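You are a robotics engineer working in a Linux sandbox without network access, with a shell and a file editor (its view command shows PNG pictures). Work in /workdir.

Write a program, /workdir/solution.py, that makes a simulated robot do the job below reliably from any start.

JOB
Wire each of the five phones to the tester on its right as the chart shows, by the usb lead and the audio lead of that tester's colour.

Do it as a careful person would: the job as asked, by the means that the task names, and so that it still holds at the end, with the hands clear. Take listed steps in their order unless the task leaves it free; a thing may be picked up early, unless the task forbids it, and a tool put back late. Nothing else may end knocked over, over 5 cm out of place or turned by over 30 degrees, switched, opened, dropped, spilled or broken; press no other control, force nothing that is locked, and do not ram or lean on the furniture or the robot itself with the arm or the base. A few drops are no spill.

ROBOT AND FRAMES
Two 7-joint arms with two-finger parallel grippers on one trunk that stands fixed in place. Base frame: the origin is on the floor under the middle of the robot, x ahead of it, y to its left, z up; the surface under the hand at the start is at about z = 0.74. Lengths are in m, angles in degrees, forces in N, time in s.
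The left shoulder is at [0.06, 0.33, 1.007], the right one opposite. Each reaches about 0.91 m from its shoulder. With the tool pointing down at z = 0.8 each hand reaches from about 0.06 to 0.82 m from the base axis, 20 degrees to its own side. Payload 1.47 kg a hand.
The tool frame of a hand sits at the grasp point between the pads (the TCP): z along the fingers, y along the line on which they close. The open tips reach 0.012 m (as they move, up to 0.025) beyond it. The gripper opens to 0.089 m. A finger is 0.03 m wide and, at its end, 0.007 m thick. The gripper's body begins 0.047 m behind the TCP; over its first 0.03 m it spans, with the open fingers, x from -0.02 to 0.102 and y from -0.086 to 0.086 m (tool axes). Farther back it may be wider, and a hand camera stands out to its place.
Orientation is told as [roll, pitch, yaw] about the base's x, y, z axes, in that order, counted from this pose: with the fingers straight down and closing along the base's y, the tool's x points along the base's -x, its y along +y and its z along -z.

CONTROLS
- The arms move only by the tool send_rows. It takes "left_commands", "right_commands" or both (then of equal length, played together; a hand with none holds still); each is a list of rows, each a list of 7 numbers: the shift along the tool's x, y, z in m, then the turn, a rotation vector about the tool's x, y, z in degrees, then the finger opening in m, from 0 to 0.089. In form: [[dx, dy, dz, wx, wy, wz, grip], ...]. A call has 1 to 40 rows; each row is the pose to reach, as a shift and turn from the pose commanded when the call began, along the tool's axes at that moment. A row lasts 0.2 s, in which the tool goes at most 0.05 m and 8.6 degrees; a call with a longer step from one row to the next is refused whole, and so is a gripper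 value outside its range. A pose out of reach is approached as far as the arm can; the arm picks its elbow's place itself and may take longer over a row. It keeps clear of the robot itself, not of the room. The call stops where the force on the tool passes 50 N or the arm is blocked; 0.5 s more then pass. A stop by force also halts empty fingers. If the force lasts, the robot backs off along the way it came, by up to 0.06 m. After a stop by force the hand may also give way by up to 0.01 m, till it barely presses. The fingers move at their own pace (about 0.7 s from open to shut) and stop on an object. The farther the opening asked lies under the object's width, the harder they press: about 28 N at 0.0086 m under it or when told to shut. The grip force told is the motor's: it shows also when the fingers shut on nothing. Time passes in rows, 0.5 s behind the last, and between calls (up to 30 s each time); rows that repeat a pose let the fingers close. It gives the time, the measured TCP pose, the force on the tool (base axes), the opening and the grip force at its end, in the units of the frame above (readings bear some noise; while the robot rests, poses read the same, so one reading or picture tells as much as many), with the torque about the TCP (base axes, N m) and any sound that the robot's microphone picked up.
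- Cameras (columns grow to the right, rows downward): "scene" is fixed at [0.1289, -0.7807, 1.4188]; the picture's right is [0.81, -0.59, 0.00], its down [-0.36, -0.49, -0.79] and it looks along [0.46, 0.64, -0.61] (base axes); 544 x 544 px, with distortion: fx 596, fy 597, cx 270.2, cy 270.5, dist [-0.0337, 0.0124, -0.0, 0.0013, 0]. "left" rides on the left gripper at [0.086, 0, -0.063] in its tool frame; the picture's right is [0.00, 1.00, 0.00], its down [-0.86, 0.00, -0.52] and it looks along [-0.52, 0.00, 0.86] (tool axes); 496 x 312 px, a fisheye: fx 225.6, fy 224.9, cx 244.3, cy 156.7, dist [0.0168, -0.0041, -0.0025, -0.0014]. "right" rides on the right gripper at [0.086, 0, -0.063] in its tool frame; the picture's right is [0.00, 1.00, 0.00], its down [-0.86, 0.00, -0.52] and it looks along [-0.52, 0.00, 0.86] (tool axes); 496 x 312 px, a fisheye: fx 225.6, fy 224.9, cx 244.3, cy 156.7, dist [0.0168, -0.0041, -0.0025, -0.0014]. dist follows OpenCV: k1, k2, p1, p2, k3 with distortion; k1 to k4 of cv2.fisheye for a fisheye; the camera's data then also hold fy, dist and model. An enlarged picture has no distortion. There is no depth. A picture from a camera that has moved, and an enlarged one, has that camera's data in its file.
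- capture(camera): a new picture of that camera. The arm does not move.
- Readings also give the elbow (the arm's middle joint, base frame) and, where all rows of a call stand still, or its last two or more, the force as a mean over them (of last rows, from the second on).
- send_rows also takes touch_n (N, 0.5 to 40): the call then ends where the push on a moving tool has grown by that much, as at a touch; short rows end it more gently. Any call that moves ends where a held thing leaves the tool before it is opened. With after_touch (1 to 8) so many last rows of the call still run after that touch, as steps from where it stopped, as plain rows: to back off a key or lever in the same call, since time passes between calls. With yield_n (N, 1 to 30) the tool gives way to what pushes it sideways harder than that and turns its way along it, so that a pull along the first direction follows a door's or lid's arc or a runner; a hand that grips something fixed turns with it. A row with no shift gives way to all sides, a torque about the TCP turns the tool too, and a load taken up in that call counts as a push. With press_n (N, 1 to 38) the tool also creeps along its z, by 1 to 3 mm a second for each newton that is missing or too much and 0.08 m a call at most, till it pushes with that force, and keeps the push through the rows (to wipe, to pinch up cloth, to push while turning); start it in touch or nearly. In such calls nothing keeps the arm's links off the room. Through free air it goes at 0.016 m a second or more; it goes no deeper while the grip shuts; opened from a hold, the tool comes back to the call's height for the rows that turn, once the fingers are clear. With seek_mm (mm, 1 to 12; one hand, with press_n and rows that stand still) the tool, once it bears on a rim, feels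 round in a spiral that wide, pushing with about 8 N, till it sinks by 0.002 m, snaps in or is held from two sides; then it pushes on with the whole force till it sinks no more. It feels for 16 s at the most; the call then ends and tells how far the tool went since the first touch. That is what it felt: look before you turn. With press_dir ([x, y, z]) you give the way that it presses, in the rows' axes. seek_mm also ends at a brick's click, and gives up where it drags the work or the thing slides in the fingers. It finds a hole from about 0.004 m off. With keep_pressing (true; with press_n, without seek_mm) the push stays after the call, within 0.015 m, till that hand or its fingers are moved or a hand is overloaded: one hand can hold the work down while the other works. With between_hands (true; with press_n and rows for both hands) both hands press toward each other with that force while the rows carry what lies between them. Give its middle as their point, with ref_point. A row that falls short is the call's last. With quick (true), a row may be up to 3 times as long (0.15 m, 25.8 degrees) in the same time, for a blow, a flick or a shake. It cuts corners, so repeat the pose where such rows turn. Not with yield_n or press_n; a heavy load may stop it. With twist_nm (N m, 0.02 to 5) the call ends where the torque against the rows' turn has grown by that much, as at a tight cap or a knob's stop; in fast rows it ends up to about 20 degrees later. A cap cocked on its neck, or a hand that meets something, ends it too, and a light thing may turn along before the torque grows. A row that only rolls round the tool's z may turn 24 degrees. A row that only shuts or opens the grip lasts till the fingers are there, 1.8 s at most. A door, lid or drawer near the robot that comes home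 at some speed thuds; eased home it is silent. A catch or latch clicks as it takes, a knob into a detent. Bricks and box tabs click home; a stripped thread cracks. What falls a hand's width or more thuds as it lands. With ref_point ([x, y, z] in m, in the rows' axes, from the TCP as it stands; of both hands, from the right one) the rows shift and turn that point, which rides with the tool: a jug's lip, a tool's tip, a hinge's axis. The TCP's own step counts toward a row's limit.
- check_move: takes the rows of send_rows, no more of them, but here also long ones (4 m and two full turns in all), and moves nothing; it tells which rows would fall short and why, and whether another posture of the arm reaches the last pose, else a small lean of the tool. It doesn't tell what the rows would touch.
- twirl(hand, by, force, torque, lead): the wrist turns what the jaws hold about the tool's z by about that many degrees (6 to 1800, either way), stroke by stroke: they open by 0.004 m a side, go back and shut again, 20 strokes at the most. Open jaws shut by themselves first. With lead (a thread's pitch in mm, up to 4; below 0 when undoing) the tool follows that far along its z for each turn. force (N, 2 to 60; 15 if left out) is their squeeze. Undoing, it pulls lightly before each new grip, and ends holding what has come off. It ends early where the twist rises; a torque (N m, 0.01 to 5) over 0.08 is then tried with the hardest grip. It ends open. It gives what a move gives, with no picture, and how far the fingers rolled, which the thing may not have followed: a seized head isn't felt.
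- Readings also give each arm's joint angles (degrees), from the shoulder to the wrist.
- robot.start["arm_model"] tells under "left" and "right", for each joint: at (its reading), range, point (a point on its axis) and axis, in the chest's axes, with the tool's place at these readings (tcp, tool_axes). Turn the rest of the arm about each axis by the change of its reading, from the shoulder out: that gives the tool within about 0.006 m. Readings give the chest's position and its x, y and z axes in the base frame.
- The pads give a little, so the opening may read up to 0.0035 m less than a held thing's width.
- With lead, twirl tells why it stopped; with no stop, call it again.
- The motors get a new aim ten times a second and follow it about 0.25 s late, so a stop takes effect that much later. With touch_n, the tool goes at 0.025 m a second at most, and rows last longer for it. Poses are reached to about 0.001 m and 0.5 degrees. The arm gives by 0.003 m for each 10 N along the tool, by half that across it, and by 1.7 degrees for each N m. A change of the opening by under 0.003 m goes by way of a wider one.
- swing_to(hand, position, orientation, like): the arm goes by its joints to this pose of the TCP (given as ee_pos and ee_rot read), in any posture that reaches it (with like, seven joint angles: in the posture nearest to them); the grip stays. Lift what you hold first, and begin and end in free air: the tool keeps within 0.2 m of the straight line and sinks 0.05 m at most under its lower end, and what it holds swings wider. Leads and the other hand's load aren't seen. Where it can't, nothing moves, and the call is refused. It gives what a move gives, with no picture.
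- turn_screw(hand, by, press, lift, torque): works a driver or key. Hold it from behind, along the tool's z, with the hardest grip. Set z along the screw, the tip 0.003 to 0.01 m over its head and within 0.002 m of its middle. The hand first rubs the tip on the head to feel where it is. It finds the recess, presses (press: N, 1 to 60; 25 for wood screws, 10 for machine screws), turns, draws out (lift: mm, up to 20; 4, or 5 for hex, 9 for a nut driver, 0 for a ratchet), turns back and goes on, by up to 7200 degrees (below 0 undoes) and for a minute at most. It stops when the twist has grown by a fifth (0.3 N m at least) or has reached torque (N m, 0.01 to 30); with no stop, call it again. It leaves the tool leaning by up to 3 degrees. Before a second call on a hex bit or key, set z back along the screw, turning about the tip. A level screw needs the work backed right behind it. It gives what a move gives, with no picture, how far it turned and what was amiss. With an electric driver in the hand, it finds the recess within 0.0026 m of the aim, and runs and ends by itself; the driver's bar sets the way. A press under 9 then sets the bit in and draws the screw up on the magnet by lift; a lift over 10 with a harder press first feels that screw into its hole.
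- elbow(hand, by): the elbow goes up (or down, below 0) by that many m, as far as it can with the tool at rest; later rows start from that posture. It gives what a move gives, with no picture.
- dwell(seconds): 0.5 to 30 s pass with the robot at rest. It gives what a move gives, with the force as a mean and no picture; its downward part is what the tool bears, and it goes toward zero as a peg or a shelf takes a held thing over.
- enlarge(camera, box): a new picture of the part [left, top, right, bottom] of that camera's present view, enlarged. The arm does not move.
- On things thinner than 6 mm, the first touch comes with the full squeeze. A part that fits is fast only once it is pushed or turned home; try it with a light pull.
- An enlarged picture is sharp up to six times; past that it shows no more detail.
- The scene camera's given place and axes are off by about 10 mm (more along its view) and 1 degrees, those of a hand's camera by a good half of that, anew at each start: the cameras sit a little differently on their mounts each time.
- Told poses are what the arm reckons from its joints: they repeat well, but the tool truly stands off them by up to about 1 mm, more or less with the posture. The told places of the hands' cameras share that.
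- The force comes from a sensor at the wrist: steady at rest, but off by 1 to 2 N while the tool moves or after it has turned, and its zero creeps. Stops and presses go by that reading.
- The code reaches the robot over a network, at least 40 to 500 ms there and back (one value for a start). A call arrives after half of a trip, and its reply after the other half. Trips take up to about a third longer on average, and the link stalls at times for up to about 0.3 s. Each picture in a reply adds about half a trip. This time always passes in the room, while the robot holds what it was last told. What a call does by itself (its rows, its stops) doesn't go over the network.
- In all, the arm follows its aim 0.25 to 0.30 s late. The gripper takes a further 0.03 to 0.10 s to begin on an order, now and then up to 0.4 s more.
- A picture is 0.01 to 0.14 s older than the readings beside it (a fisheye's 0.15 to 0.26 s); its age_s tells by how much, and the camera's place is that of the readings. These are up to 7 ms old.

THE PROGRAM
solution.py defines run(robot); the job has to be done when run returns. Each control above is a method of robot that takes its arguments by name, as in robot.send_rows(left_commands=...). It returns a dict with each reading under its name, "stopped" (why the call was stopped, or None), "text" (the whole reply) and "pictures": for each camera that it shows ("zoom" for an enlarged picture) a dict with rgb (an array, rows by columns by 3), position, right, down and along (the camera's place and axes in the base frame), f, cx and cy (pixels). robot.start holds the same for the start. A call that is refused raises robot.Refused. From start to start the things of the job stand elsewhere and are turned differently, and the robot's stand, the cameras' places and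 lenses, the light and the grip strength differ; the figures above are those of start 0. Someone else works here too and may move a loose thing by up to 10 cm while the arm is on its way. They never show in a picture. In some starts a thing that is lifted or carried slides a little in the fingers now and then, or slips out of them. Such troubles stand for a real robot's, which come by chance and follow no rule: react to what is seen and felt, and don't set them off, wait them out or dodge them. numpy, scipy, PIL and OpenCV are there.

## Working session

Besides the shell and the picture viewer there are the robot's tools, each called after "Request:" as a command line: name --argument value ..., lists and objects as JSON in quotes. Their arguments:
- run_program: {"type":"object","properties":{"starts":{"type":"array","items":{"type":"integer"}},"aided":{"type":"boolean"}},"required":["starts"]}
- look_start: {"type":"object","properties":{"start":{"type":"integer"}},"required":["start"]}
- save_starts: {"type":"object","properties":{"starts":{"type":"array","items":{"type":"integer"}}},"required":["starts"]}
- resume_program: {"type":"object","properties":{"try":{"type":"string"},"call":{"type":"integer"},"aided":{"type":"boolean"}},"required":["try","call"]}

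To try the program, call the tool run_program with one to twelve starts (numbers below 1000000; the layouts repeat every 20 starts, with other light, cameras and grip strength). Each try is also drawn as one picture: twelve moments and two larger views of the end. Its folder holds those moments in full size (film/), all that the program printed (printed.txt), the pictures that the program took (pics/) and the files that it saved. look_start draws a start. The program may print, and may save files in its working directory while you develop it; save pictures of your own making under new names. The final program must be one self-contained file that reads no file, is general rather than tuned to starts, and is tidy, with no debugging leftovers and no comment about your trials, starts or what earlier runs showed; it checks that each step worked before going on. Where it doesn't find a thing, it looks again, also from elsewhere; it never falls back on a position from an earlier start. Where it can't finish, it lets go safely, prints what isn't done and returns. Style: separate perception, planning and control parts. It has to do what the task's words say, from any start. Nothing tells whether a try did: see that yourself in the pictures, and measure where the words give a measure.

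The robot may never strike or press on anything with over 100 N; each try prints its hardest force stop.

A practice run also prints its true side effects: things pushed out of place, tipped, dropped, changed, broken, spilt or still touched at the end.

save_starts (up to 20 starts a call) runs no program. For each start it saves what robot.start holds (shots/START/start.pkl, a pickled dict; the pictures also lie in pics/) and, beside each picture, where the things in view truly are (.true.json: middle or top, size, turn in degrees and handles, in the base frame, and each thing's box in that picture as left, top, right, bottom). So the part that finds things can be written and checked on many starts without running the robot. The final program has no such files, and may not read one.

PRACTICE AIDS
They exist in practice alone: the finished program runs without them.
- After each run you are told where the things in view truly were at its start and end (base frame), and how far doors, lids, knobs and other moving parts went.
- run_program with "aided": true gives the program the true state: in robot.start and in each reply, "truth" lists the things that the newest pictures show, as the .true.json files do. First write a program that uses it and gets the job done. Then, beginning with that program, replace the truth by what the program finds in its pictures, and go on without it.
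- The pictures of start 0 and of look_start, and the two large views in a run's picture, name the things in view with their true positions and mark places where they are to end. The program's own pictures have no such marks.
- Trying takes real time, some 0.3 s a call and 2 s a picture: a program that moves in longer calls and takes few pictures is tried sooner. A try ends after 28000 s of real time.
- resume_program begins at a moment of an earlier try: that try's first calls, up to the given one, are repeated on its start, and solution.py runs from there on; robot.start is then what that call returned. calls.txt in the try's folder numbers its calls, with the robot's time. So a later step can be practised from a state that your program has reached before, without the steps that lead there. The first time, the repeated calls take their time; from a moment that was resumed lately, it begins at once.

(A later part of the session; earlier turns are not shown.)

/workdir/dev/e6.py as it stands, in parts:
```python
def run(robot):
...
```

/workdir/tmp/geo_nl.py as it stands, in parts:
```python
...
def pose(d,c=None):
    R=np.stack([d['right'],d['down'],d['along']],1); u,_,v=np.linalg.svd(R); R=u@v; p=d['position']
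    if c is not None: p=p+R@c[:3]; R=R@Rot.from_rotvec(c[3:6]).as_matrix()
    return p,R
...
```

View /workdir/tmp/a.png

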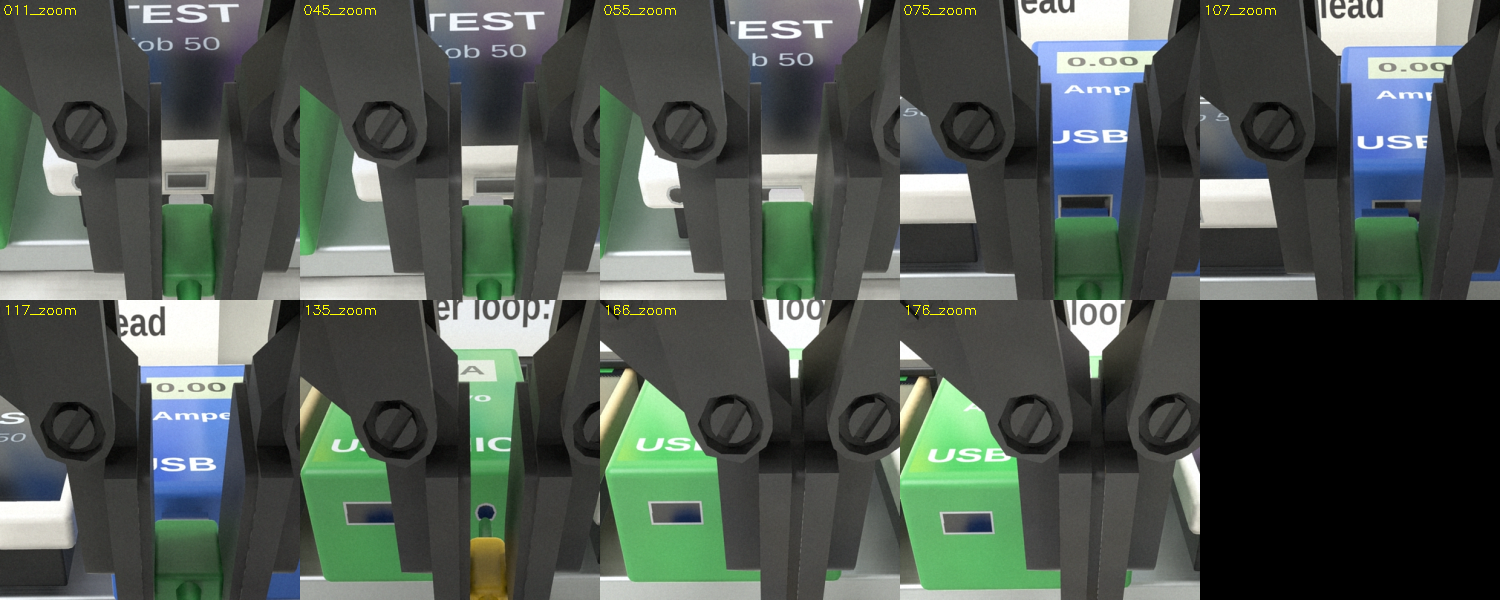

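```bash
mkdir -p /workdir/src && cd /workdir && cat > src/00_head.py <<'EOF'
"""Wires five phones to their testers with the usb and audio leads of each tester's colour.

Each lead is lifted by its bend, which frees it from the others, and laid down in front of its
station; then its plugs are picked up one by one and pushed home. The file has four parts:
the model of the things, perception, planning and control; run() at the end ties them together.
Lengths are in m and angles in radians, unless a name says otherwise.
"""
from dataclasses import dataclass, field
from itertools import combinations

import cv2
import numpy as np
from scipy import ndimage
from scipy.optimize import least_squares
from scipy.spatial.transform import Rotation

# ======================================================================================
# Model: the robot and the things of the job
# ======================================================================================

MM = 0.001
DEG = np.pi / 180
UP = np.array([0.0, 0.0, 1.0])

SIDES = {"left": 1, "right": -1}
SHOULDER = np.array([0.06, 0.33, 1.007])
TOOL_DOWN = np.diag([-1.0, 1.0, -1.0])
FINGER_REACH = 0.026        # from the TCP to the tips of nearly shut fingers
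FINGER_HALF_WIDTH = 0.015
FINGER_THICKNESS = 0.007
WIDE_OPEN = 0.089
NOMINAL_TABLE_Z = 0.74

HUES = {"red": 0, "yellow": 46, "green": 130, "blue": 217, "purple": 274}
COLOURS = list(HUES)

CABLE_LENGTH = 0.30
CABLE_RADIUS = 0.0015
RELIEF_LENGTH = 0.009
BODY_HEIGHT = 0.0076


@dataclass(frozen=True)
class PlugShape:
    width: float
    length: float
    pin_length: float
    pin_width: float


PLUGS = {
    "small": PlugShape(0.0122, 0.022, 0.007, 0.0083),
    "wide": PlugShape(0.0158, 0.024, 0.009, 0.012),
    "audio": PlugShape(0.0097, 0.022, 0.014, 0.0035),
}


@dataclass(frozen=True)
class SocketShape:
    plug: str
    offset: float           # to the left of its station's middle
    half_width: float
    half_height: float


SOCKETS = {
    "phone audio": SocketShape("audio", 0.0584, 0.0023, 0.0023),
    "phone usb": SocketShape("small", 0.0323, 0.00475, 0.00185),
    "tester usb": SocketShape("wide", -0.0265, 0.00655, 0.00285),
    "tester audio": SocketShape("audio", -0.0584, 0.0023, 0.0023),
}
LEADS = {"audio": ("phone audio", "tester audio"), "usb": ("phone usb", "tester usb")}
SOCKET_HEIGHT = 0.0358
SOCKET_RIM = 0.0007
STATION_PITCH = 0.158
TESTER_OFFSET, TESTER_WIDTH, TESTER_LENGTH, TESTER_TOP = -0.0425, 0.064, 0.100, 0.049


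def heading(angle):
    return np.array([np.cos(angle), np.sin(angle), 0.0])


def wrap(angle):
    return (angle + np.pi) % (2 * np.pi) - np.pi


def turn(roll=0.0, pitch=0.0, yaw=0.0):
    return Rotation.from_euler("xyz", [roll, pitch, yaw]).as_matrix()


@dataclass
class Rack:
    """The row of stations. Its frame lies on the table under the middle of the sockets' face:
    the first axis points into the sockets, the second to the left."""
    origin: np.ndarray
    yaw: float
    colours: list           # from left to right

    def to_base(self, points):
        return self.origin + np.asarray(points, float) @ turn(yaw=self.yaw).T

    def from_base(self, points):
        return (np.asarray(points, float) - self.origin) @ turn(yaw=self.yaw)

    def station(self, colour):
        return ((len(self.colours) - 1) / 2 - self.colours.index(colour)) * STATION_PITCH

    def socket(self, colour, name):
        return self.to_base([0.0, self.station(colour) + SOCKETS[name].offset, SOCKET_HEIGHT])


EOF
cat > src/10_view.py <<'EOF'
# ======================================================================================
# Perception: pictures
# ======================================================================================

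class View:
    """A picture with its camera's pose, corrected by the error of the camera's mount."""

    def __init__(self, picture, mount_error=np.zeros(6)):
        self.picture = picture
        self.rgb = picture["rgb"]
        told = np.stack([picture["right"], picture["down"], picture["along"]], axis=1)
        self.position = picture["position"] + told @ mount_error[:3]
        self.axes = told @ Rotation.from_rotvec(mount_error[3:]).as_matrix()

    def project(self, points):
        picture = self.picture
        x, y, z = np.moveaxis((np.asarray(points) - self.position) @ self.axes, -1, 0)
        if picture.get("model") == "fisheye":
            radius = np.hypot(x, y) + 1e-12
            angle = np.arctan2(radius, z)
            scale = angle * np.polyval([*picture["dist"][::-1], 1.0], angle ** 2) / radius
        else:
            scale = 1 / np.maximum(z, 1e-6)
        return np.stack([picture["f"] * x * scale + picture["cx"],
                         picture.get("fy", picture["f"]) * y * scale + picture["cy"]], axis=-1)

    def shows(self, points, margin=1):
        pixels = self.project(points)
        size = np.array(self.rgb.shape[1::-1])
        return np.all((pixels >= margin) & (pixels <= size - 1 - margin), axis=-1)

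    def sample(self, points, image=None):
        """The picture's values at a two-dimensional array of points in the base frame."""
        pixels = self.project(points).astype(np.float32)
        image = self.rgb if image is None else image
        return cv2.remap(image, pixels[..., 0], pixels[..., 1], cv2.INTER_LINEAR)


def colour_strengths(rgb):
    """For each of the five colours, how clearly each pixel has it: 0 for grey, about 1 at full."""
    image = rgb.astype(np.float32)
    top, low = image.max(axis=-1), image.min(axis=-1)
    grey = (top - low < 0.25 * top) & (top > 70) & (top < 250)
    if grey.sum() > 200:
        cast = np.median(image[grey], axis=0)
        image = image * (cast.mean() / cast)
    hsv = cv2.cvtColor(image, cv2.COLOR_RGB2HSV)
    saturation = hsv[..., 1] * hsv[..., 2] / (hsv[..., 2] + 12)
    strengths = []
    for hue in HUES.values():
        off = np.abs((hsv[..., 0] - hue + 180) % 360 - 180)
        strengths.append(np.clip((30 - off) / 10, 0, 1) * np.clip(saturation / 0.55, 0, 1))
    return np.stack(strengths).astype(np.float32)


def grid_points(first, second, height):
    along, across = np.meshgrid(first, second, indexing="ij")
    return np.stack([along, across, np.full_like(along, height)], axis=-1)


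def disc(radius):
    return cv2.getStructuringElement(cv2.MORPH_ELLIPSE, (2 * radius + 1, 2 * radius + 1))


EOF
cat > src/20_rack.py <<'EOF'
# ======================================================================================
# Perception: the rack and its sockets
# ======================================================================================

def find_testers(view):
    """Lists (colour, middle of the front edge) of what looks like a tester from above."""
    cell = 2 * MM
    xs, ys = np.arange(0.35, 1.05, cell), np.arange(-0.7, 0.7, cell)
    points = grid_points(xs, ys, NOMINAL_TABLE_Z + TESTER_TOP)
    found = []
    for colour, strength in zip(COLOURS, colour_strengths(view.rgb)):
        mask = (view.sample(points, strength) > 0.6).astype(np.uint8)
        mask = ndimage.binary_fill_holes(cv2.morphologyEx(mask, cv2.MORPH_CLOSE, disc(2)))
        labels, count = ndimage.label(cv2.morphologyEx(mask.astype(np.uint8), cv2.MORPH_OPEN, disc(9)))
        for label in range(1, count + 1):
            rows, columns = np.nonzero(labels == label)
            far = rows > rows.max() - 0.03 / cell
            width = np.ptp(columns[far]) * cell
            if abs(width - TESTER_WIDTH) < 0.02 and 0.09 < np.ptp(rows) * cell < 0.2:
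                found.append((colour, np.array([xs[rows.max()] - TESTER_LENGTH, ys[columns[far]].mean()])))
    return found


def find_rack(views):
    """The rack as far as the testers show it, or None if they are not all seen in a row."""
    testers = [tester for view in views for tester in find_testers(view)]
    best, best_votes = None, 0
    for _, anchor in testers:
        slots = {}
        for colour, place in testers:
            shift = place - anchor
            slot = round(shift[1] / STATION_PITCH)
            if abs(shift[1] - slot * STATION_PITCH) < 0.025 and abs(shift[0]) < 0.02 + 0.1 * abs(shift[1]):
                slots.setdefault((-slot, colour), []).append(place)
        order = sorted(slots)
        whole = (sorted(colour for _, colour in order) == sorted(COLOURS)
                 and np.all(np.diff([slot for slot, _ in order]) == 1))
        votes = sum(map(len, slots.values()))
        if whole and votes > best_votes:
            places = np.array([np.mean(slots[key], axis=0) for key in order])
            yaw = -np.arctan(np.polyfit(places[:, 1], places[:, 0], 1)[0])
            middle = np.append(places.mean(axis=0), NOMINAL_TABLE_Z)
            best = Rack(middle - TESTER_OFFSET * heading(yaw + np.pi / 2), yaw, [colour for _, colour in order])
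            best_votes = votes
    return best


def socket_outline(shape, grown):
    """Points (left, up) round a socket's mouth, that far outside of it."""
    if shape.plug == "audio":
        angles = np.linspace(0, 2 * np.pi, 24, endpoint=False)
        return (shape.half_width + grown) * np.stack([np.cos(angles), np.sin(angles)], axis=1)
    steps = np.linspace(-0.85, 0.85, 6)
    flat = [(step * shape.half_width, side * (shape.half_height + grown)) for side in (-1, 1) for step in steps]
    upright = [(side * (shape.half_width + grown), step * shape.half_height) for side in (-1, 1) for step in steps]
    return np.array(flat + upright)


def find_socket(view, rack, guess, shape, reach):
    """Looks for a dark mouth in a light rim within reach of a guess, in the plane of the face.
    Gives its middle and its contrast, or None."""
    cell = 0.15 * MM if reach < 0.008 else 0.25 * MM
    span, pad = round(reach / cell), round(0.008 / cell)
    steps = np.arange(-span - pad, span + pad + 1) * cell
    left = heading(rack.yaw + np.pi / 2)
    points = guess + steps[:, None, None] * left + steps[None, :, None] * UP
    if not view.shows(guess, margin=10):
        return None
    face = np.log(cv2.GaussianBlur(view.sample(points, view.rgb.astype(np.float32).mean(axis=2)), (0, 0), 1) + 12)

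    def shifted(offsets):
        corners = np.round(offsets / cell).astype(int) + pad
        return np.stack([face[i:i + 2 * span + 1, j:j + 2 * span + 1] for i, j in corners])

    rises = shifted(socket_outline(shape, SOCKET_RIM / 2)) - shifted(socket_outline(shape, -0.6 * SOCKET_RIM))
    rises = np.tanh(rises / 0.5)
    score = cv2.GaussianBlur(rises.mean(axis=0) - 0.5 * rises.std(axis=0), (0, 0), 1)
    peak = np.unravel_index(np.argmax(score), score.shape)
    if score[peak] < 0.2:
        return None
    weights = np.clip(score - 0.8 * score[peak], 0, None)
    labels, _ = ndimage.label(weights > 0)
    across, up = (np.array(ndimage.center_of_mass(weights * (labels == labels[peak]))) - span) * cell
    return guess + across * left + up * UP, score[peak]


@dataclass
class Sighting:
    """A socket as seen in a picture of one hand's camera."""
    side: str
    picture: dict
    colour: str
    name: str
    pixel: np.ndarray


def adjust(rack, sightings, table_z):
    """Fits the rack's pose and both cameras' mount errors to the sockets seen.
    The hands may disagree a little about where the rack is, so each gets its own."""
    def unpack(values):
        racks, mounts = {}, {}
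        for index, side in enumerate(SIDES):
            own = values[3 + 9 * index:12 + 9 * index]
            origin = np.append(rack.origin[:2] + values[:2], table_z[side]) + own[6:]
            racks[side], mounts[side] = Rack(origin, rack.yaw + values[2], rack.colours), own[:6]
        return racks, mounts

    def misfits(values):
        racks, mounts = unpack(values)
        seen = [(View(s.picture, mounts[s.side]).project(racks[s.side].socket(s.colour, s.name)) - s.pixel)
                / (0.002 * s.picture["f"]) for s in sightings]
        return np.concatenate([*seen, values / spread])

    spread = np.array([0.03, 0.03, 0.05] + 2 * ([6 * MM] * 3 + [0.7 * DEG] * 3 + [0.7 * MM, 0.7 * MM, 0.3 * MM]))
    fit = least_squares(misfits, np.zeros(len(spread)), x_scale=spread, loss="soft_l1", f_scale=1.5)
    return unpack(fit.x)


EOF
cat > dev/ld.py <<'EOF'
import glob,json,cv2,numpy as np,sys,types
def src(parts=None):
    fs=sorted(glob.glob('/workdir/src/*.py'))
    return ''.join(open(f).read() for f in fs)
m=types.ModuleType('sol'); sys.modules['sol']=m; open('/workdir/tmp/sol_cur.py','w').write(src()); exec(compile(src(),'/workdir/tmp/sol_cur.py','exec'),m.__dict__)
globals().update({k:v for k,v in m.__dict__.items() if not k.startswith('__')})
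def load(f):
    d=json.load(open(f[:-4]+'.json')); d={k:(np.array(v) if isinstance(v,list) else v) for k,v in d.items()}
    d['rgb']=cv2.imread(f)[:,:,::-1].copy(); return d
np.set_printoptions(suppress=True,precision=4,linewidth=200)
EOF
cat > tmp/b.py <<'EOF'
import sys; sys.path.insert(0,'dev')
from ld import *
for i in range(20):
    V=[View(load(f'shots/{i}/pics/000_{c}.png')) for c in SIDES]
    r=find_rack(V)
    print(i,[(c[0],p.round(3).tolist()) for v in V for c,p in find_testers(v)], r and (r.origin,round(r.yaw/DEG,1)))
EOF
python3 tmp/b.py | cut -c1-230
```

```text
0 [('r', [0.602, 0.221]), ('y', [0.604, 0.069]), ('b', [0.596, -0.24]), ('r', [0.606, 0.208]), ('y', [0.61, 0.068]), ('g', [0.608, -0.092]), ('b', [0.61, -0.248])] None
1 [('r', [0.672, 0.226]), ('y', [0.674, 0.065]), ('g', [0.672, -0.09]), ('r', [0.66, 0.221]), ('g', [0.656, -0.084]), ('b', [0.658, -0.241])] None
2 [('r', [0.718, 0.237]), ('y', [0.73, 0.075]), ('p', [0.686, -0.388]), ('g', [0.71, -0.081]), ('b', [0.71, -0.238]), ('p', [0.67, -0.373])] (array([ 0.7119, -0.0353,  0.74  ]), np.float64(-3.6))
3 [('r', [0.562, 0.124]), ('r', [0.948, -0.063]), ('y', [0.564, -0.035]), ('y', [0.948, -0.181]), ('g', [0.558, -0.188]), ('y', [0.948, -0.013]), ('g', [0.56, -0.188]), ('g', [0.948, -0.129]), ('b', [0.562, -0.344]), ('p', [0.558,
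4 [('r', [0.62, 0.232]), ('y', [0.622, 0.067]), ('p', [0.578, -0.401]), ('g', [0.606, -0.094]), ('b', [0.61, -0.242]), ('p', [0.612, -0.397])] (array([ 0.6123, -0.0448,  0.74  ]), np.float64(-2.3))
5 [('r', [0.64, -0.673]), ('r', [0.71, 0.285]), ('y', [0.712, 0.127]), ('p', [0.672, -0.333]), ('y', [0.676, 0.141]), ('g', [0.72, -0.032]), ('b', [0.724, -0.186])] None
6 [('r', [0.608, 0.224]), ('y', [0.608, 0.069]), ('p', [0.566, -0.384]), ('y', [0.61, 0.073]), ('g', [0.606, -0.09]), ('b', [0.608, -0.244]), ('p', [0.606, -0.399])] (array([ 0.6046, -0.0435,  0.74  ]), np.float64(-1.6))
7 [('r', [0.656, 0.171]), ('y', [0.656, 0.015]), ('r', [0.67, 0.181]), ('g', [0.666, -0.132]), ('b', [0.668, -0.291])] None
8 [('r', [0.708, 0.276]), ('y', [0.714, 0.12]), ('p', [0.678, -0.338]), ('g', [0.704, -0.038]), ('b', [0.704, -0.194])] (array([0.7035, 0.0075, 0.74  ]), np.float64(-2.6))
9 [('r', [0.596, 0.238]), ('y', [0.562, 0.093]), ('g', [0.594, -0.065]), ('b', [0.596, -0.22]), ('g', [0.618, -0.082]), ('b', [0.62, -0.242]), ('p', [0.62, -0.401])] (array([ 0.5959, -0.0326,  0.74  ]), np.float64(3.4))
10 [('r', [0.654, 0.231]), ('y', [0.654, 0.075]), ('g', [0.664, -0.077]), ('b', [0.666, -0.234])] None
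11 [('r', [0.562, 0.227]), ('y', [0.562, 0.068]), ('y', [0.948, -0.058]), ('r', [0.948, 0.293]), ('g', [0.56, -0.085]), ('g', [0.948, 0.035]), ('b', [0.562, -0.243]), ('b', [0.948, -0.095]), ('p', [0.562, -0.398]), ('p', [0.948, -
12 [('r', [0.718, 0.277]), ('y', [0.722, 0.113]), ('g', [0.72, -0.051]), ('b', [0.666, -0.234]), ('r', [0.656, 0.218]), ('b', [0.69, -0.201]), ('p', [0.688, -0.345])] (array([0.7101, 0.0011, 0.74  ]), np.float64(-3.3))
13 [('r', [0.7, 0.329]), ('y', [0.706, 0.174]), ('b', [0.656, -0.136]), ('r', [0.676, 0.279]), ('b', [0.704, -0.145]), ('p', [0.696, -0.295])] None
14 [('r', [0.662, 0.136]), ('y', [0.674, -0.02]), ('b', [0.66, -0.328]), ('p', [0.626, -0.465]), ('r', [0.66, 0.124]), ('g', [0.66, -0.181]), ('b', [0.662, -0.335])] None
15 [('r', [0.646, 0.215]), ('y', [0.654, 0.061]), ('b', [0.646, -0.243]), ('p', [0.612, -0.38]), ('r', [0.62, 0.203]), ('y', [0.612, 0.083]), ('g', [0.648, -0.089]), ('b', [0.652, -0.242])] None
16 [('r', [0.564, 0.178]), ('r', [0.948, -0.018]), ('y', [0.562, 0.018]), ('y', [0.948, -0.143]), ('g', [0.558, -0.134]), ('y', [0.948, 0.19]), ('g', [0.554, -0.146]), ('b', [0.558, -0.292]), ('p', [0.558, -0.445]), ('p', [0.948, 
17 [('r', [0.626, 0.235]), ('y', [0.628, 0.074]), ('g', [0.584, -0.079]), ('p', [0.588, -0.384]), ('r', [0.6, 0.199]), ('y', [0.564, 0.056]), ('g', [0.598, -0.097]), ('b', [0.6, -0.25])] (array([ 0.6022, -0.0419,  0.74  ]), np.flo
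18 [('r', [0.614, 0.234]), ('y', [0.614, 0.074]), ('p', [0.568, -0.375]), ('y', [0.62, 0.075]), ('g', [0.612, -0.091]), ('b', [0.612, -0.246]), ('p', [0.568, -0.392])] (array([ 0.6072, -0.0399,  0.74  ]), np.float64(-3.5))
19 [('r', [0.7, 0.231]), ('y', [0.702, 0.076]), ('b', [0.696, -0.23]), ('p', [0.658, -0.372]), ('r', [0.706, 0.223]), ('g', [0.71, -0.089]), ('b', [0.712, -0.247]), ('p', [0.714, -0.405])] (array([ 0.7059, -0.0433,  0.74  ]), np.f
```

```bash
cd /workdir && python3 - <<'EOF'
import re
s=open('src/20_rack.py').read()
s=s.replace("if abs(width - TESTER_WIDTH) < 0.02 and 0.09 < np.ptp(rows) * cell < 0.2:","if abs(width - TESTER_WIDTH) < 0.02 and 0.1 < np.ptp(rows) * cell < 0.2 and rows.max() < len(xs) - 5:")
s=s.replace("places = np.array([np.mean(slots[key], axis=0) for key in order])","places = np.array([max(slots[key], key=lambda place: place[0]) for key in order])")
s=s.replace("yaw = -np.arctan(np.polyfit(places[:, 1], places[:, 0], 1)[0])","yaw = -np.median([np.arctan2(*(one - other)) for one, other in combinations(places, 2)])")
open('src/20_rack.py','w').write(s)
EOF
cat > src/50_control.py <<'EOF'
# ======================================================================================
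# Control: hands
# ======================================================================================

ROW_TIME, ROWS_PER_CALL = 0.2, 40
MAX_STEP, MAX_TURN = 0.045, 8 * DEG


class Setback(Exception):
    """A step did not work. The hand lets go, and the table is looked at afresh."""


def tool_frame(pose):
    """The TCP and the tool's axes for a pose (x, y, z, roll, pitch, yaw) of the finger tips."""
    axes = turn(*pose[3:]) @ TOOL_DOWN
    return pose[:3] - FINGER_REACH * axes[:, 2], axes


def eased(waypoints, speed):
    """Poses, one for each row, along straight legs with a soft start and a soft end."""
    waypoints = np.array(waypoints)
    legs = np.diff(waypoints, axis=0)
    turns = np.linalg.norm(legs[:, 3:], axis=1)
    lengths = np.linalg.norm(legs[:, :3], axis=1) + FINGER_REACH * turns
    costs = np.maximum(lengths / min(speed * ROW_TIME, MAX_STEP), turns / MAX_TURN) + 1e-6
    marks = np.append(0, np.cumsum(costs))
    ramp = np.minimum(np.arange(1, np.ceil(marks[-1]) + 3) / 3, 1)
    progress = np.cumsum(np.minimum(ramp, ramp[::-1])) if marks[-1] > 1 else np.ones(1)
    return np.stack([np.interp(progress / progress[-1] * marks[-1], marks, column) for column in waypoints.T], axis=1)


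class Hand:
    """One arm with its gripper and camera. Poses are those of the middle of the finger tips."""

    def __init__(self, body, side):
        self.body, self.side = body, side
        self.pose = self.measured_pose()
        self.opening = min(self.width, WIDE_OPEN)
        self.mount_error = np.zeros(6)
        self.lens = body.readings["pictures"][side]
        tcp, axes = tool_frame(self.pose)
        self.mount = {key: self.lens[key] @ axes for key in ("right", "down", "along")}
        self.camera_place = (self.lens["position"] - tcp) @ axes

    @property
    def width(self):
        return self.body.readings[f"{self.side}_grip_width"]

    @property
    def force(self):
        return np.array(self.body.readings[f"{self.side}_contact_force"])

    def measured_pose(self):
        angles = np.radians(self.body.readings[f"{self.side}_ee_rot"])
        angles[2] = own_yaw(self.side, angles[2])
        tcp = np.array(self.body.readings[f"{self.side}_ee_pos"])
        return np.append(tcp + FINGER_REACH * (turn(*angles) @ -UP), angles)

    def rows(self, poses):
        origin, axes = tool_frame(self.pose)
        rows = []
        for tcp, new_axes in map(tool_frame, poses):
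            twist = Rotation.from_matrix(axes.T @ new_axes).as_rotvec(degrees=True)
            rows.append([*((tcp - origin) @ axes).tolist(), *twist.tolist(), float(self.opening)])
        return rows

    def can_follow(self, *waypoints):
        path = eased([self.pose, *waypoints], speed=1.0)
        path = path[::-1][::int(np.ceil(len(path) / ROWS_PER_CALL))][::-1]
        return self.body.robot.check_move(**{f"{self.side}_commands": self.rows(path)})

    def go(self, *waypoints, speed=0.2, opening=None, **options):
        """Moves through the waypoints; tells whether it got there without a stop."""
        if opening is not None:
            self.opening = opening
        return self.body.play({self: eased([self.pose, *waypoints], speed)}, **options)

    def grip(self, opening):
        self.opening = opening
        self.body.play({self: np.array([self.pose, self.pose])})
        return self.width

    def view_of(self, picture):
        return View(picture, self.mount_error)

    def look(self):
        return self.view_of(self.body.robot.capture(camera=self.side)["pictures"][self.side])

    def look_at(self, points):
        """An enlarged view that holds these points, as far as the camera sees them."""
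        tcp, axes = tool_frame(self.measured_pose())
        camera = dict(self.lens, position=tcp + axes @ self.camera_place,
                      **{key: axes @ vector for key, vector in self.mount.items()})
        pixels = self.view_of(camera).project(np.reshape(points, (-1, 3)))
        size = np.array(self.lens["rgb"].shape[1::-1])
        low = np.clip(pixels.min(axis=0), 0, size - 30)
        high = np.clip(pixels.max(axis=0), low + 30, size)
        box = [int(value) for value in (*low, *high)]
        return self.view_of(self.body.robot.enlarge(camera=self.side, box=box)["pictures"]["zoom"])


class Body:
    """The link to the robot, with its newest readings."""

    def __init__(self, robot):
        self.robot, self.readings = robot, robot.start
        self.hands = {side: Hand(self, side) for side in SIDES}

    def play(self, paths, **options):
        """Plays paths of poses for one hand or both; tells whether they ran without a stop."""
        length = max(map(len, paths.values()))
        chunk = int(np.ceil(length / np.ceil(length / ROWS_PER_CALL)))
        if any(np.ptp(path[:, 5]) > 160 * DEG for path in paths.values()):
            chunk = min(chunk, 20)
        for first in range(0, length, chunk):
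            indices = np.arange(first, min(first + chunk, length))
            parts = {hand: path[np.minimum(indices, len(path) - 1)] for hand, path in paths.items()}
            commands = {f"{hand.side}_commands": hand.rows(part) for hand, part in parts.items()}
            self.readings = self.robot.send_rows(**commands, **options)
            for hand, part in parts.items():
                hand.pose = hand.measured_pose() if self.readings["stopped"] else part[-1]
            if self.readings["stopped"]:
                return False
        return True

    def go(self, goals, speed=0.22):
        return self.play({hand: eased([hand.pose, *waypoints], speed) for hand, waypoints in goals.items()})


EOF
cat > src/40_plan.py <<'EOF'
# ======================================================================================
# Planning: what the arms can reach
# ======================================================================================

def pose_at(point, yaw=0.0, pitch=0.0, roll=0.0):
    return np.array([*point, roll, pitch, yaw], float)


def own_yaw(side, yaw):
    """That yaw, counted within the range through which this hand's wrist can turn."""
    middle = SIDES[side] * 100 * DEG
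    return middle + wrap(yaw - middle)


EOF
cat > dev/e7.py <<'EOF'
def run(robot):
    import pickle
    body=Body(robot); H=body.hands; data={}
    for h in H.values(): h.opening=WIDE_OPEN
    body.go({h:[pose_at([0.40,0.25*SIDES[s],1.03],pitch=-15*DEG)] for s,h in H.items()})
    V=[h.look() for h in H.values()]; data['first']=[v.picture for v in V]
    rack=find_rack(V); print(rack)
    body.go({h:[pose_at(rack.to_base([-0.14,0.25*SIDES[s],0.282]),rack.yaw,15*DEG)] for s,h in H.items()})
    data['survey']=[]
    for s,h in H.items():
        for a,b in((0,0.25),(0.25,0.5)):
            m=(a+b)/2*SIDES[s]
            data['survey'].append((s,h.look_at(rack.to_base([[-0.37,m,0],[0,m,0]])).picture))
    data['cal']=[]
    plan=[(1,0,-10,0),(1,-25,-5,0),(1,40,-5,0),(1,0,-10,18),(1,0,-10,-18),(1,0,-32,0),(2,0,-10,0),(1,0,0,0)]
    for k,(st,yaw,pitch,roll) in enumerate(plan):
        goals={}
        for s,h in H.items():
            sg=SIDES[s]; c=rack.to_base([0,sg*st*STATION_PITCH,SOCKET_HEIGHT]); a=rack.yaw+sg*yaw*DEG
            goals[h]=[pose_at(c-0.07*heading(a)+0.035*UP,a,pitch*DEG,sg*roll*DEG)]
        ok=body.go(goals)
        for s,h in H.items():
            sg=SIDES[s]; err=h.measured_pose()-h.pose
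            print(k,s,ok,np.round(err[:3]*1000,1),np.round(err[3:]/DEG,1),body.readings[s+'_joint angles'])
            data['cal'].append((s,2-sg*st,h.look_at(rack.to_base([[0,sg*st*STATION_PITCH+d,SOCKET_HEIGHT] for d in(-0.075,0.075)])).picture))
    data['touch']={}
    body.go({h:[pose_at(rack.to_base([-0.03,0.2*SIDES[s],0.02]),rack.yaw)] for s,h in H.items()})
    for s,h in H.items():
        h.grip(0.012); h.go(h.pose-[0,0,0.035,0,0,0],speed=0.012,touch_n=2); data['touch'][s]=h.measured_pose(); print(s,h.pose)
    print(H['left'].can_follow(H['left'].pose+[0,0,0.1,0,0,0],H['left'].pose+[0,0,0.1,0,0,-2]))
    body.go({h:[h.pose+[0,0,0.1,0,0,0]] for s,h in H.items()})
    pickle.dump(data,open('data.pkl','wb'))
    print('.'*5)
EOF
cat src/*.py dev/e7.py > solution.py
```

```text
(no output)
```

Request:
run_program --starts '[2,7,11,19]'

```text
start 2: the program ran to its end; ended at 33 s after 39 calls; force stops 0; side effects: none; picture: runs/009_start2/film.png
truly, at the start (base frame, m): red charging lead middle [0.534, 0.177, 0.742]; red small usb plug middle [0.634, 0.188, 0.744], turned -96.0 degrees; red wide usb plug middle [0.629, 0.147, 0.744], turned -96.0 degrees; red audio lead middle [0.463, 0.251, 0.742]; red audio plug middle [0.566, 0.253, 0.744], turned -100.0 degrees; red audio plug middle [0.558, 0.212, 0.744], turned -100.0 degrees; yellow charging lead middle [0.525, 0.353, 0.742]; yellow small usb plug middle [0.624, 0.34, 0.744], turned -109.0 degrees; yellow wide usb plug middle [0.61, 0.301, 0.744], turned -109.0 degrees; yellow audio lead middle [0.477, -0.01, 0.743]; yellow audio plug middle [0.582, 0.014, 0.744], turned -85.0 degrees; yellow audio plug middle [0.574, -0.026, 0.744], turned -84.0 degrees; green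 charging lead middle [0.556, -0.164, 0.742]; green small usb plug middle [0.656, -0.154, 0.744], turned -96.0 degrees; green wide usb plug middle [0.651, -0.196, 0.744], turned -96.0 degrees; green audio lead middle [0.565, 0.052, 0.742]
truly, at the end (base frame, m): red charging lead middle [0.534, 0.177, 0.742]; red small usb plug middle [0.634, 0.188, 0.744], turned -96.0 degrees; red wide usb plug middle [0.629, 0.147, 0.744], turned -96.0 degrees; red audio lead middle [0.463, 0.251, 0.742]; red audio plug middle [0.566, 0.253, 0.744], turned -100.0 degrees; red audio plug middle [0.558, 0.212, 0.744], turned -100.0 degrees; yellow charging lead middle [0.525, 0.353, 0.742]; yellow small usb plug middle [0.624, 0.34, 0.744], turned -109.0 degrees; yellow wide usb plug middle [0.61, 0.301, 0.744], turned -109.0 degrees; yellow audio lead middle [0.477, -0.01, 0.743]; yellow audio plug middle [0.582, 0.014, 0.744], turned -85.0 degrees; yellow audio plug middle [0.574, -0.026, 0.744], turned -84.0 degrees; green charging lead middle [0.556, -0.164, 0.742]; green small usb plug middle [0.656, -0.154, 0.744], turned -96.0 degrees; green wide usb plug middle [0.651, -0.196, 0.744], turned -96.0 degrees; green audio lead middle [0.565, 0.052, 0.742]
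Rack(origin=array([ 0.71955849, -0.03844894,  0.74      ]), yaw=np.float64(-0.027262026919149276), colours=['red', 'yellow', 'green', 'blue', 'purple'])
0 left True [-0.5 -0.4 -0.1] [-0.2  0.1 -0. ] [34.7, 32.7, -16.7, 98.6, 8.9, 40.6, -166.6]
0 right True [-0.7  0.3 -0. ] [ 0.2  0.  -0. ] [144.3, -44.8, -120.0, 103.3, -53.5, 52.6, -131.6]
1 left True [-0.4 -0.8 -0.2] [ 0.  -0.1  0.2] [-10.1, 39.1, 33.2, 92.0, -25.0, 51.2, -175.1]
1 right True [-0.5 -0.1 -0.3] [ 0.2 -0.1 -0. ] [140.2, -51.2, -115.5, 97.3, -52.0, 60.7, -163.2]
2 left True [ 0.  -0.7 -0.1] [-0.1 -0.1 -0. ] [11.5, 44.4, 18.4, 77.0, -20.2, 59.2, -106.7]
2 right True [-0.3  0.6 -0.6] [ 0.   0.3 -0. ] [161.3, -49.5, -128.1, 85.8, -46.5, 64.6, -95.0]
3 left True [-0.2 -0.9  0.2] [-0.2 -0.2  0.1] [12.9, 39.3, 18.1, 86.7, -37.4, 60.1, -132.4]
3 right True [-0.4  0.8  0.1] [-0.1  0.2 -0. ] [162.0, -44.0, -129.4, 94.3, -59.0, 68.5, -123.5]
4 left True [ 0.2 -1.5  0.2] [ 0.2 -0.1 -0. ] [-19.1, 36.7, 39.0, 104.2, -11.5, 32.9, -162.9]
4 right True [ 0.2 -0.1  0.1] [ 0.2  0.  -0.2] [130.8, -52.1, -113.3, 108.0, -46.3, 41.7, -144.4]
5 left True [0.1 0.3 0.4] [ 0.  -0.3 -0. ] [18.8, 25.5, -1.4, 116.9, -51.4, 10.2, -115.0]
5 right True [-0.8 -0.3 -0.3] [ 0.3  0.  -0.3] [147.2, -30.9, -132.7, 119.8, -83.1, 24.9, -99.9]
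6 left True [-0.2 -0.7 -0.2] [-0.1 -0.2 -0.1] [-15.7, 28.2, 22.8, 107.1, -17.8, 37.5, -164.7]
6 right True [-0.9 -0.2 -0.2] [ 0.2  0.1 -0.1] [125.9, -40.2, -120.8, 109.2, -47.9, 46.9, -149.9]
7 left True [ 0.8 -0.  -0.1] [-0.1 -0.1  0.1] [1.4, 41.1, 24.2, 83.8, -18.3, 58.9, -151.7]
7 right True [-0.2 -0.2 -0.1] [-0.2  0.1 -0.2] [151.4, -48.8, -123.5, 90.7, -44.0, 65.2, -139.7]
left [ 0.68833112  0.16196238  0.76690147  0.00174533  0.01047198 -0.06283185]
right [ 0.68385195 -0.23758937  0.7377002  -0.00349066  0.00174533 -0.0296706 ]
{'stopped': None, 'text': 'left hand would fall short: row 9, 10, 11, 12, 13, 14, 15, 16, 17, 18, 19 (row 9: joint 7 at its end (1 is at the shoulder); short by 0.001 m and 8.0 degrees; another posture of the arm reaches the last pose)', 'left hand would fall short': 'row 9, 10, 11, 12, 13, 14, 15, 16, 17, 18, 19 (row 9: joint 7 at its end (1 is at the shoulder); short by 0.001 m and 8.0 degrees; another posture of the arm reaches the last pose)', 'pictures': {}}
.....

start 7: the program ran to its end; ended at 35 s after 39 calls; force stops 0; side effects: none; picture: runs/009_start7/film.png
truly, at the start (base frame, m): red charging lead middle [0.498, 0.104, 0.744]; red small usb plug middle [0.593, 0.139, 0.744], turned -79.0 degrees; red wide usb plug middle [0.596, 0.1, 0.744], turned -82.0 degrees; red audio lead middle [0.417, 0.194, 0.742]; red audio plug middle [0.519, 0.198, 0.744], turned -98.0 degrees; red audio plug middle [0.516, 0.163, 0.744], turned -98.0 degrees; yellow charging lead middle [0.473, 0.23, 0.743]; yellow small usb plug middle [0.556, 0.287, 0.744], turned -68.0 degrees; yellow wide usb plug middle [0.57, 0.247, 0.744], turned -69.0 degrees; yellow audio lead middle [0.503, -0.037, 0.742]; yellow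 audio plug middle [0.606, -0.033, 0.744], turned -100.0 degrees; yellow audio plug middle [0.599, -0.075, 0.744], turned -100.0 degrees; green charging lead middle [0.412, -0.214, 0.742]; green small usb plug middle [0.507, -0.184, 0.744], turned -84.0 degrees; green wide usb plug middle [0.511, -0.225, 0.744], turned -84.0 degrees; green audio lead middle [0.494, 0.08, 0.744]
truly, at the end (base frame, m): red charging lead middle [0.498, 0.104, 0.744]; red small usb plug middle [0.593, 0.139, 0.744], turned -79.0 degrees; red wide usb plug middle [0.596, 0.1, 0.744], turned -82.0 degrees; red audio lead middle [0.417, 0.194, 0.742]; red audio plug middle [0.519, 0.198, 0.744], turned -98.0 degrees; red audio plug middle [0.516, 0.163, 0.744], turned -98.0 degrees; yellow charging lead middle [0.473, 0.23, 0.743]; yellow small usb plug middle [0.556, 0.287, 0.744], turned -68.0 degrees; yellow wide usb plug middle [0.57, 0.247, 0.744], turned -69.0 degrees; yellow audio lead middle [0.503, -0.037, 0.742]; yellow audio plug middle [0.606, -0.033, 0.744], turned -100.0 degrees; yellow audio plug middle [0.599, -0.075, 0.744], turned -100.0 degrees; green charging lead middle [0.412, -0.214, 0.742]; green small usb plug middle [0.507, -0.184, 0.744], turned -84.0 degrees; green wide usb plug middle [0.511, -0.225, 0.744], turned -84.0 degrees; green audio lead middle [0.494, 0.08, 0.744]
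Rack(origin=array([ 0.66679653, -0.09023672,  0.74      ]), yaw=np.float64(-0.009330282770996007), colours=['red', 'yellow', 'green', 'blue', 'purple'])
0 left True [ 0.1 -0.3  0.5] [0.  0.2 0.1] [44.7, 28.0, -19.2, 106.2, 7.0, 38.6, -157.2]
0 right True [-0.6  0.4  0.2] [0.1 0.  0.1] [126.9, -40.0, -111.3, 117.8, -55.1, 48.4, -133.7]
1 left True [ 0.4 -0.1 -0.1] [ 0.3 -0.1 -0.1] [8.5, 28.9, 16.6, 102.8, -11.4, 44.7, -175.1]
1 right True [-0.4 -0.1  0.4] [ 0.2 -0.1 -0.2] [124.0, -47.2, -108.6, 111.5, -53.1, 57.2, -165.4]
2 left True [ 0.6 -0.   0.1] [0. 0. 0.] [27.6, 38.1, 3.9, 85.5, -8.7, 55.1, -104.9]
2 right True [-0.4 -0.2  0.1] [0.2 0.1 0. ] [146.2, -40.3, -122.5, 104.6, -45.7, 57.3, -96.2]
3 left True [ 0.3 -0.2  0.5] [0.2 0.1 0. ] [29.9, 34.5, 4.5, 92.3, -27.4, 58.4, -129.6]
3 right True [-0.8 -0.5  0.3] [-0.1  0.2  0. ] [145.2, -35.9, -121.0, 111.8, -60.4, 62.2, -122.9]
4 left True [-0.4 -0.2  0.8] [ 0.2 -0.1  0.2] [0.5, 25.5, 23.6, 114.7, 7.5, 26.3, -167.5]
4 right True [-0.2 -0.3  0.3] [-0.2 -0.1 -0.2] [115.0, -49.3, -106.9, 120.3, -47.1, 40.1, -148.2]
5 left True [ 0.  -0.2  0.1] [-0.3  0.   0.2] [48.3, 22.8, -23.2, 123.6, -41.0, 8.7, -112.3]
5 right True [ 0.1 -0.1  0.6] [ 0.3 -0.1 -0.2] [131.2, -23.6, -126.1, 131.5, -88.9, 17.4, -98.6]
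6 left True [ 0.1 -0.5  0.5] [-0.1  0.   0. ] [8.4, 18.2, 3.1, 119.6, -5.1, 32.5, -165.2]
6 right True [-0.8 -0.3 -0.3] [0. 0. 0.] [110.5, -36.2, -114.6, 119.2, -47.7, 43.3, -156.0]
7 left True [ 0.  -0.5  0.1] [ 0.1  0.  -0.1] [21.6, 32.6, 5.3, 94.1, -3.6, 53.5, -152.4]
7 right True [-0.3 -0.1 -0.2] [ 0.   0.1 -0.1] [135.8, -41.5, -117.3, 107.2, -43.2, 59.3, -142.5]
left [ 0.6367126   0.1214357   0.76650792  0.02443461  0.00349066 -0.00523599]
right [ 0.63465462 -0.28969952  0.73980004  0.          0.00174533 -0.01047198]
{'stopped': None, 'text': 'left hand would fall short: row 11, 12, 13, 14, 15, 16, 17, 18, 19 (row 11: joint 7 at its end (1 is at the shoulder); short by 0.002 m and 9.0 degrees; another posture of the arm reaches the last pose)', 'left hand would fall short': 'row 11, 12, 13, 14, 15, 16, 17, 18, 19 (row 11: joint 7 at its end (1 is at the shoulder); short by 0.002 m and 9.0 degrees; another posture of the arm reaches the last pose)', 'pictures': {}}
.....

start 11: the program crashed; ended at 2 s after 3 calls; force stops 0; side effects: none; picture: runs/009_start11/film.png
truly, at the start (base frame, m): red charging lead middle [0.327, 0.14, 0.743]; red small usb plug middle [0.418, 0.187, 0.744], turned -72.0 degrees; red wide usb plug middle [0.424, 0.149, 0.744], turned -75.0 degrees; red audio lead middle [0.405, 0.246, 0.742]; red audio plug middle [0.498, 0.291, 0.744], turned -76.0 degrees; red audio plug middle [0.508, 0.25, 0.744], turned -76.0 degrees; yellow charging lead middle [0.312, 0.372, 0.742]; yellow small usb plug middle [0.405, 0.335, 0.744], turned -124.0 degrees; yellow wide usb plug middle [0.381, 0.3, 0.744], turned -124.0 degrees; yellow audio lead middle [0.374, 0.018, 0.742]; yellow audio plug middle [0.477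, 0.006, 0.744], turned -109.0 degrees; yellow audio plug middle [0.463, -0.034, 0.744], turned -109.0 degrees; green charging lead middle [0.312, -0.15, 0.744]; green small usb plug middle [0.409, -0.146, 0.744], turned -98.0 degrees; green wide usb plug middle [0.409, -0.182, 0.745], turned -100.0 degrees; green audio lead middle [0.401, 0.141, 0.742]
truly, at the end (base frame, m): red charging lead middle [0.327, 0.14, 0.743]; red small usb plug middle [0.418, 0.187, 0.744], turned -72.0 degrees; red wide usb plug middle [0.424, 0.149, 0.744], turned -75.0 degrees; red audio lead middle [0.405, 0.246, 0.742]; red audio plug middle [0.498, 0.291, 0.744], turned -76.0 degrees; red audio plug middle [0.508, 0.25, 0.744], turned -76.0 degrees; yellow charging lead middle [0.312, 0.372, 0.742]; yellow small usb plug middle [0.405, 0.335, 0.744], turned -124.0 degrees; yellow wide usb plug middle [0.381, 0.3, 0.744], turned -124.0 degrees; yellow audio lead middle [0.374, 0.018, 0.742]; yellow audio plug middle [0.477, 0.006, 0.744], turned -109.0 degrees; yellow audio plug middle [0.463, -0.034, 0.744], turned -109.0 degrees; green charging lead middle [0.312, -0.15, 0.744]; green small usb plug middle [0.409, -0.146, 0.744], turned -98.0 degrees; green wide usb plug middle [0.409, -0.182, 0.745], turned -100.0 degrees; green audio lead middle [0.401, 0.141, 0.742]
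None
Traceback (most recent call last):
  File "solution.py", line 444, in run
    body.go({h:[pose_at(rack.to_base([-0.14,0.25*SIDES[s],0.282]),rack.yaw,15*DEG)] for s,h in H.items()})
                        ^^^^^^^^^^^^
AttributeError: 'NoneType' object has no attribute 'to_base'

start 19: the program ran to its end; ended at 51 s after 39 calls; force stops 0; side effects: none; picture: runs/009_start19/film.png
truly, at the start (base frame, m): red charging lead middle [0.559, 0.168, 0.742]; red small usb plug middle [0.659, 0.175, 0.744], turned -98.0 degrees; red wide usb plug middle [0.652, 0.134, 0.744], turned -98.0 degrees; red audio lead middle [0.57, 0.265, 0.742]; red audio plug middle [0.656, 0.325, 0.744], turned -90.0 degrees; red audio plug middle [0.656, 0.283, 0.744], turned -90.0 degrees; yellow charging lead middle [0.461, 0.287, 0.742]; yellow small usb plug middle [0.553, 0.325, 0.744], turned -79.0 degrees; yellow wide usb plug middle [0.56, 0.284, 0.744], turned -79.0 degrees; yellow audio lead middle [0.55, -0.038, 0.742]; yellow audio plug middle [0.648, -0.005, 0.744], turned -83.0 degrees; yellow audio plug middle [0.653, -0.046, 0.744], turned -83.0 degrees; green charging lead middle [0.467, -0.135, 0.742]; green small usb plug middle [0.567, -0.131, 0.744], turned -100.0 degrees; green wide usb plug middle [0.559, -0.173, 0.744], turned -100.0 degrees; green audio lead middle [0.542, 0.061, 0.742]
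truly, at the end (base frame, m): red charging lead middle [0.559, 0.168, 0.742]; red small usb plug middle [0.659, 0.175, 0.744], turned -98.0 degrees; red wide usb plug middle [0.652, 0.133, 0.744], turned -98.0 degrees; red audio lead middle [0.57, 0.265, 0.742]; red audio plug middle [0.656, 0.325, 0.744], turned -90.0 degrees; red audio plug middle [0.656, 0.283, 0.744], turned -90.0 degrees; yellow charging lead middle [0.461, 0.287, 0.742]; yellow small usb plug middle [0.553, 0.325, 0.744], turned -79.0 degrees; yellow wide usb plug middle [0.56, 0.284, 0.744], turned -79.0 degrees; yellow audio lead middle [0.55, -0.038, 0.742]; yellow audio plug middle [0.648, -0.005, 0.744], turned -83.0 degrees; yellow audio plug middle [0.653, -0.046, 0.744], turned -83.0 degrees; green charging lead middle [0.467, -0.135, 0.742]; green small usb plug middle [0.567, -0.131, 0.744], turned -100.0 degrees; green wide usb plug middle [0.559, -0.173, 0.744], turned -100.0 degrees; green audio lead middle [0.542, 0.061, 0.742]
Rack(origin=array([ 0.70745855, -0.04722607,  0.74      ]), yaw=np.float64(0.012740339049963944), colours=['red', 'yellow', 'green', 'blue', 'purple'])
0 left True [-0.2 -0.1  0.2] [-0.2 -0.1 -0. ] [29.2, 29.5, -8.0, 102.3, 0.2, 39.1, -157.0]
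0 right True [-0.7 -0.8  0.5] [-0.1  0.3 -0. ] [142.0, -43.3, -119.8, 105.4, -52.3, 51.4, -135.3]
1 left True [-0.5 -1.   0.8] [ 0.3 -0.1  0.1] [-2.7, 33.7, 24.8, 97.2, -17.9, 47.8, -174.8]
1 right True [ 0.1 -0.4  0.5] [ 0.  -0.1  0.1] [138.2, -50.3, -115.3, 99.0, -51.5, 59.9, -166.6]
2 left True [-0.1 -0.5  0.4] [ 0.1  0.  -0.2] [17.8, 41.4, 10.9, 80.5, -14.1, 57.4, -106.1]
2 right True [-0.  -0.4 -0. ] [ 0.1  0.1 -0. ] [159.4, -46.7, -129.0, 89.7, -44.9, 62.1, -98.1]
3 left True [-0.2 -0.1  0.1] [ 0.  -0.2  0.1] [19.8, 36.9, 10.9, 89.2, -32.1, 59.1, -131.0]
3 right True [-0.5 -0.3  0.6] [-0.3  0.   0.2] [158.8, -41.8, -128.6, 98.4, -59.6, 66.0, -125.2]
4 left True [-0.3 -0.4  0.4] [ 0.2  0.1 -0.1] [-12.4, 31.3, 32.4, 109.0, -2.9, 29.8, -164.6]
4 right True [ 0.2 -0.3  0.6] [ 0.  -0.4  0.1] [128.9, -50.8, -113.3, 109.5, -44.0, 41.1, -149.4]
5 left True [-0.2  0.   0.5] [-0.2 -0.1 -0. ] [30.6, 23.9, -11.2, 119.9, -46.6, 9.5, -113.4]
5 right True [-0.1 -1.4  0.3] [ 0.1  0.  -0.1] [144.9, -29.5, -133.3, 121.7, -83.1, 21.4, -103.2]
6 left True [-0.2 -0.9 -0.1] [ 0.   0.2 -0. ] [-6.5, 23.2, 13.9, 112.9, -11.3, 35.2, -164.8]
6 right True [ 0.3 -0.6  0.8] [0.  0.1 0.1] [125.5, -39.6, -122.0, 108.8, -46.2, 46.3, -154.8]
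7 left True [ 0.2 -0.6  0.1] [-0.1 -0.2  0.1] [7.9, 36.9, 16.7, 88.7, -12.0, 55.9, -151.1]
7 right True [-0.2  0.1  0.1] [-0.2  0.   0.1] [149.6, -46.7, -124.1, 93.5, -42.6, 63.4, -143.5]
left [ 0.67514664  0.15200989  0.7467002  -0.00349066 -0.00174533  0.01396263]
right [ 0.67940063 -0.24854537  0.73900004 -0.00174533  0.          0.01396263]
{'stopped': None, 'text': 'left hand would fall short: row 10, 11, 12, 13, 14, 15, 16, 17, 18, 19 (row 10: joint 7 at its end (1 is at the shoulder); short by 0.0 m and 8.0 degrees; another posture of the arm reaches the last pose)', 'left hand would fall short': 'row 10, 11, 12, 13, 14, 15, 16, 17, 18, 19 (row 10: joint 7 at its end (1 is at the shoulder); short by 0.0 m and 8.0 degrees; another posture of the arm reaches the last pose)', 'pictures': {}}
.....
```

```bash
cd /workdir; ls runs; cut -c1-700 runs/*_start2/printed.txt
```

```text
002_start0
003_start0
004_start0
005_start0
006_start0
007_start0
008_start0
009_start11
009_start19
009_start2
009_start7
Rack(origin=array([ 0.71955849, -0.03844894,  0.74      ]), yaw=np.float64(-0.027262026919149276), colours=['red', 'yellow', 'green', 'blue', 'purple'])
0 left True [-0.5 -0.4 -0.1] [-0.2  0.1 -0. ] [34.7, 32.7, -16.7, 98.6, 8.9, 40.6, -166.6]
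0 right True [-0.7  0.3 -0. ] [ 0.2  0.  -0. ] [144.3, -44.8, -120.0, 103.3, -53.5, 52.6, -131.6]
1 left True [-0.4 -0.8 -0.2] [ 0.  -0.1  0.2] [-10.1, 39.1, 33.2, 92.0, -25.0, 51.2, -175.1]
1 right True [-0.5 -0.1 -0.3] [ 0.2 -0.1 -0. ] [140.2, -51.2, -115.5, 97.3, -52.0, 60.7, -163.2]
2 left True [ 0.  -0.7 -0.1] [-0.1 -0.1 -0. ] [11.5, 44.4, 18.4, 77.0, -20.2, 59.2, -106.7]
2 right True [-0.3  0.6 -0.6] [ 0.   0.3 -0. ] [161.3, -49.5, -128.1, 85.8, -46.5, 64.6, -95.0]
3 left True [-0.2 -0.9  0.2] [-0.2 -0.2  0.1] [12.9, 39.3, 18.1, 86.7, -37.4, 60.1, -132.4]
3 right True [-0.4  0.8  0.1] [-0.1  0.2 -0. ] [162.0, -44.0, -129.4, 94.3, -59.0, 68.5, -123.5]
4 left True [ 0.2 -1.5  0.2] [ 0.2 -0.1 -0. ] [-19.1, 36.7, 39.0, 104.2, -11.5, 32.9, -162.9]
4 right True [ 0.2 -0.1  0.1] [ 0.2  0.  -0.2] [130.8, -52.1, -113.3, 108.0, -46.3, 41.7, -144.4]
5 left True [0.1 0.3 0.4] [ 0.  -0.3 -0. ] [18.8, 25.5, -1.4, 116.9, -51.4, 10.2, -115.0]
5 right True [-0.8 -0.3 -0.3] [ 0.3  0.  -0.3] [147.2, -30.9, -132.7, 119.8, -83.1, 24.9, -99.9]
6 left True [-0.2 -0.7 -0.2] [-0.1 -0.2 -0.1] [-15.7, 28.2, 22.8, 107.1, -17.8, 37.5, -164.7]
6 right True [-0.9 -0.2 -0.2] [ 0.2  0.1 -0.1] [125.9, -40.2, -120.8, 109.2, -47.9, 46.9, -149.9]
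7 left True [ 0.8 -0.  -0.1] [-0.1 -0.1  0.1] [1.4, 41.1, 24.2, 83.8, -18.3, 58.9, -151.7]
7 right True [-0.2 -0.2 -0.1] [-0.2  0.1 -0.2] [151.4, -48.8, -123.5, 90.7, -44.0, 65.2, -139.7]
left [ 0.68833112  0.16196238  0.76690147  0.00174533  0.01047198 -0.06283185]
right [ 0.68385195 -0.23758937  0.7377002  -0.00349066  0.00174533 -0.0296706 ]
{'stopped': None, 'text': 'left hand would fall short: row 9, 10, 11, 12, 13, 14, 15, 16, 17, 18, 19 (row 9: joint 7 at its end (1 is at the shoulder); short by 0.001 m and 8.0 degrees; another posture of the arm reaches the last pose)', 'left hand would fall short': 'row 9, 10, 11, 12, 13, 14, 15, 16, 17, 18, 19 (row 9: joint 7 at its end (1 is at the shoulder); short by 0.001 m and 8.0 degrees; another posture of the arm reaches the last pose)', 'pictures': {}}
.....
```

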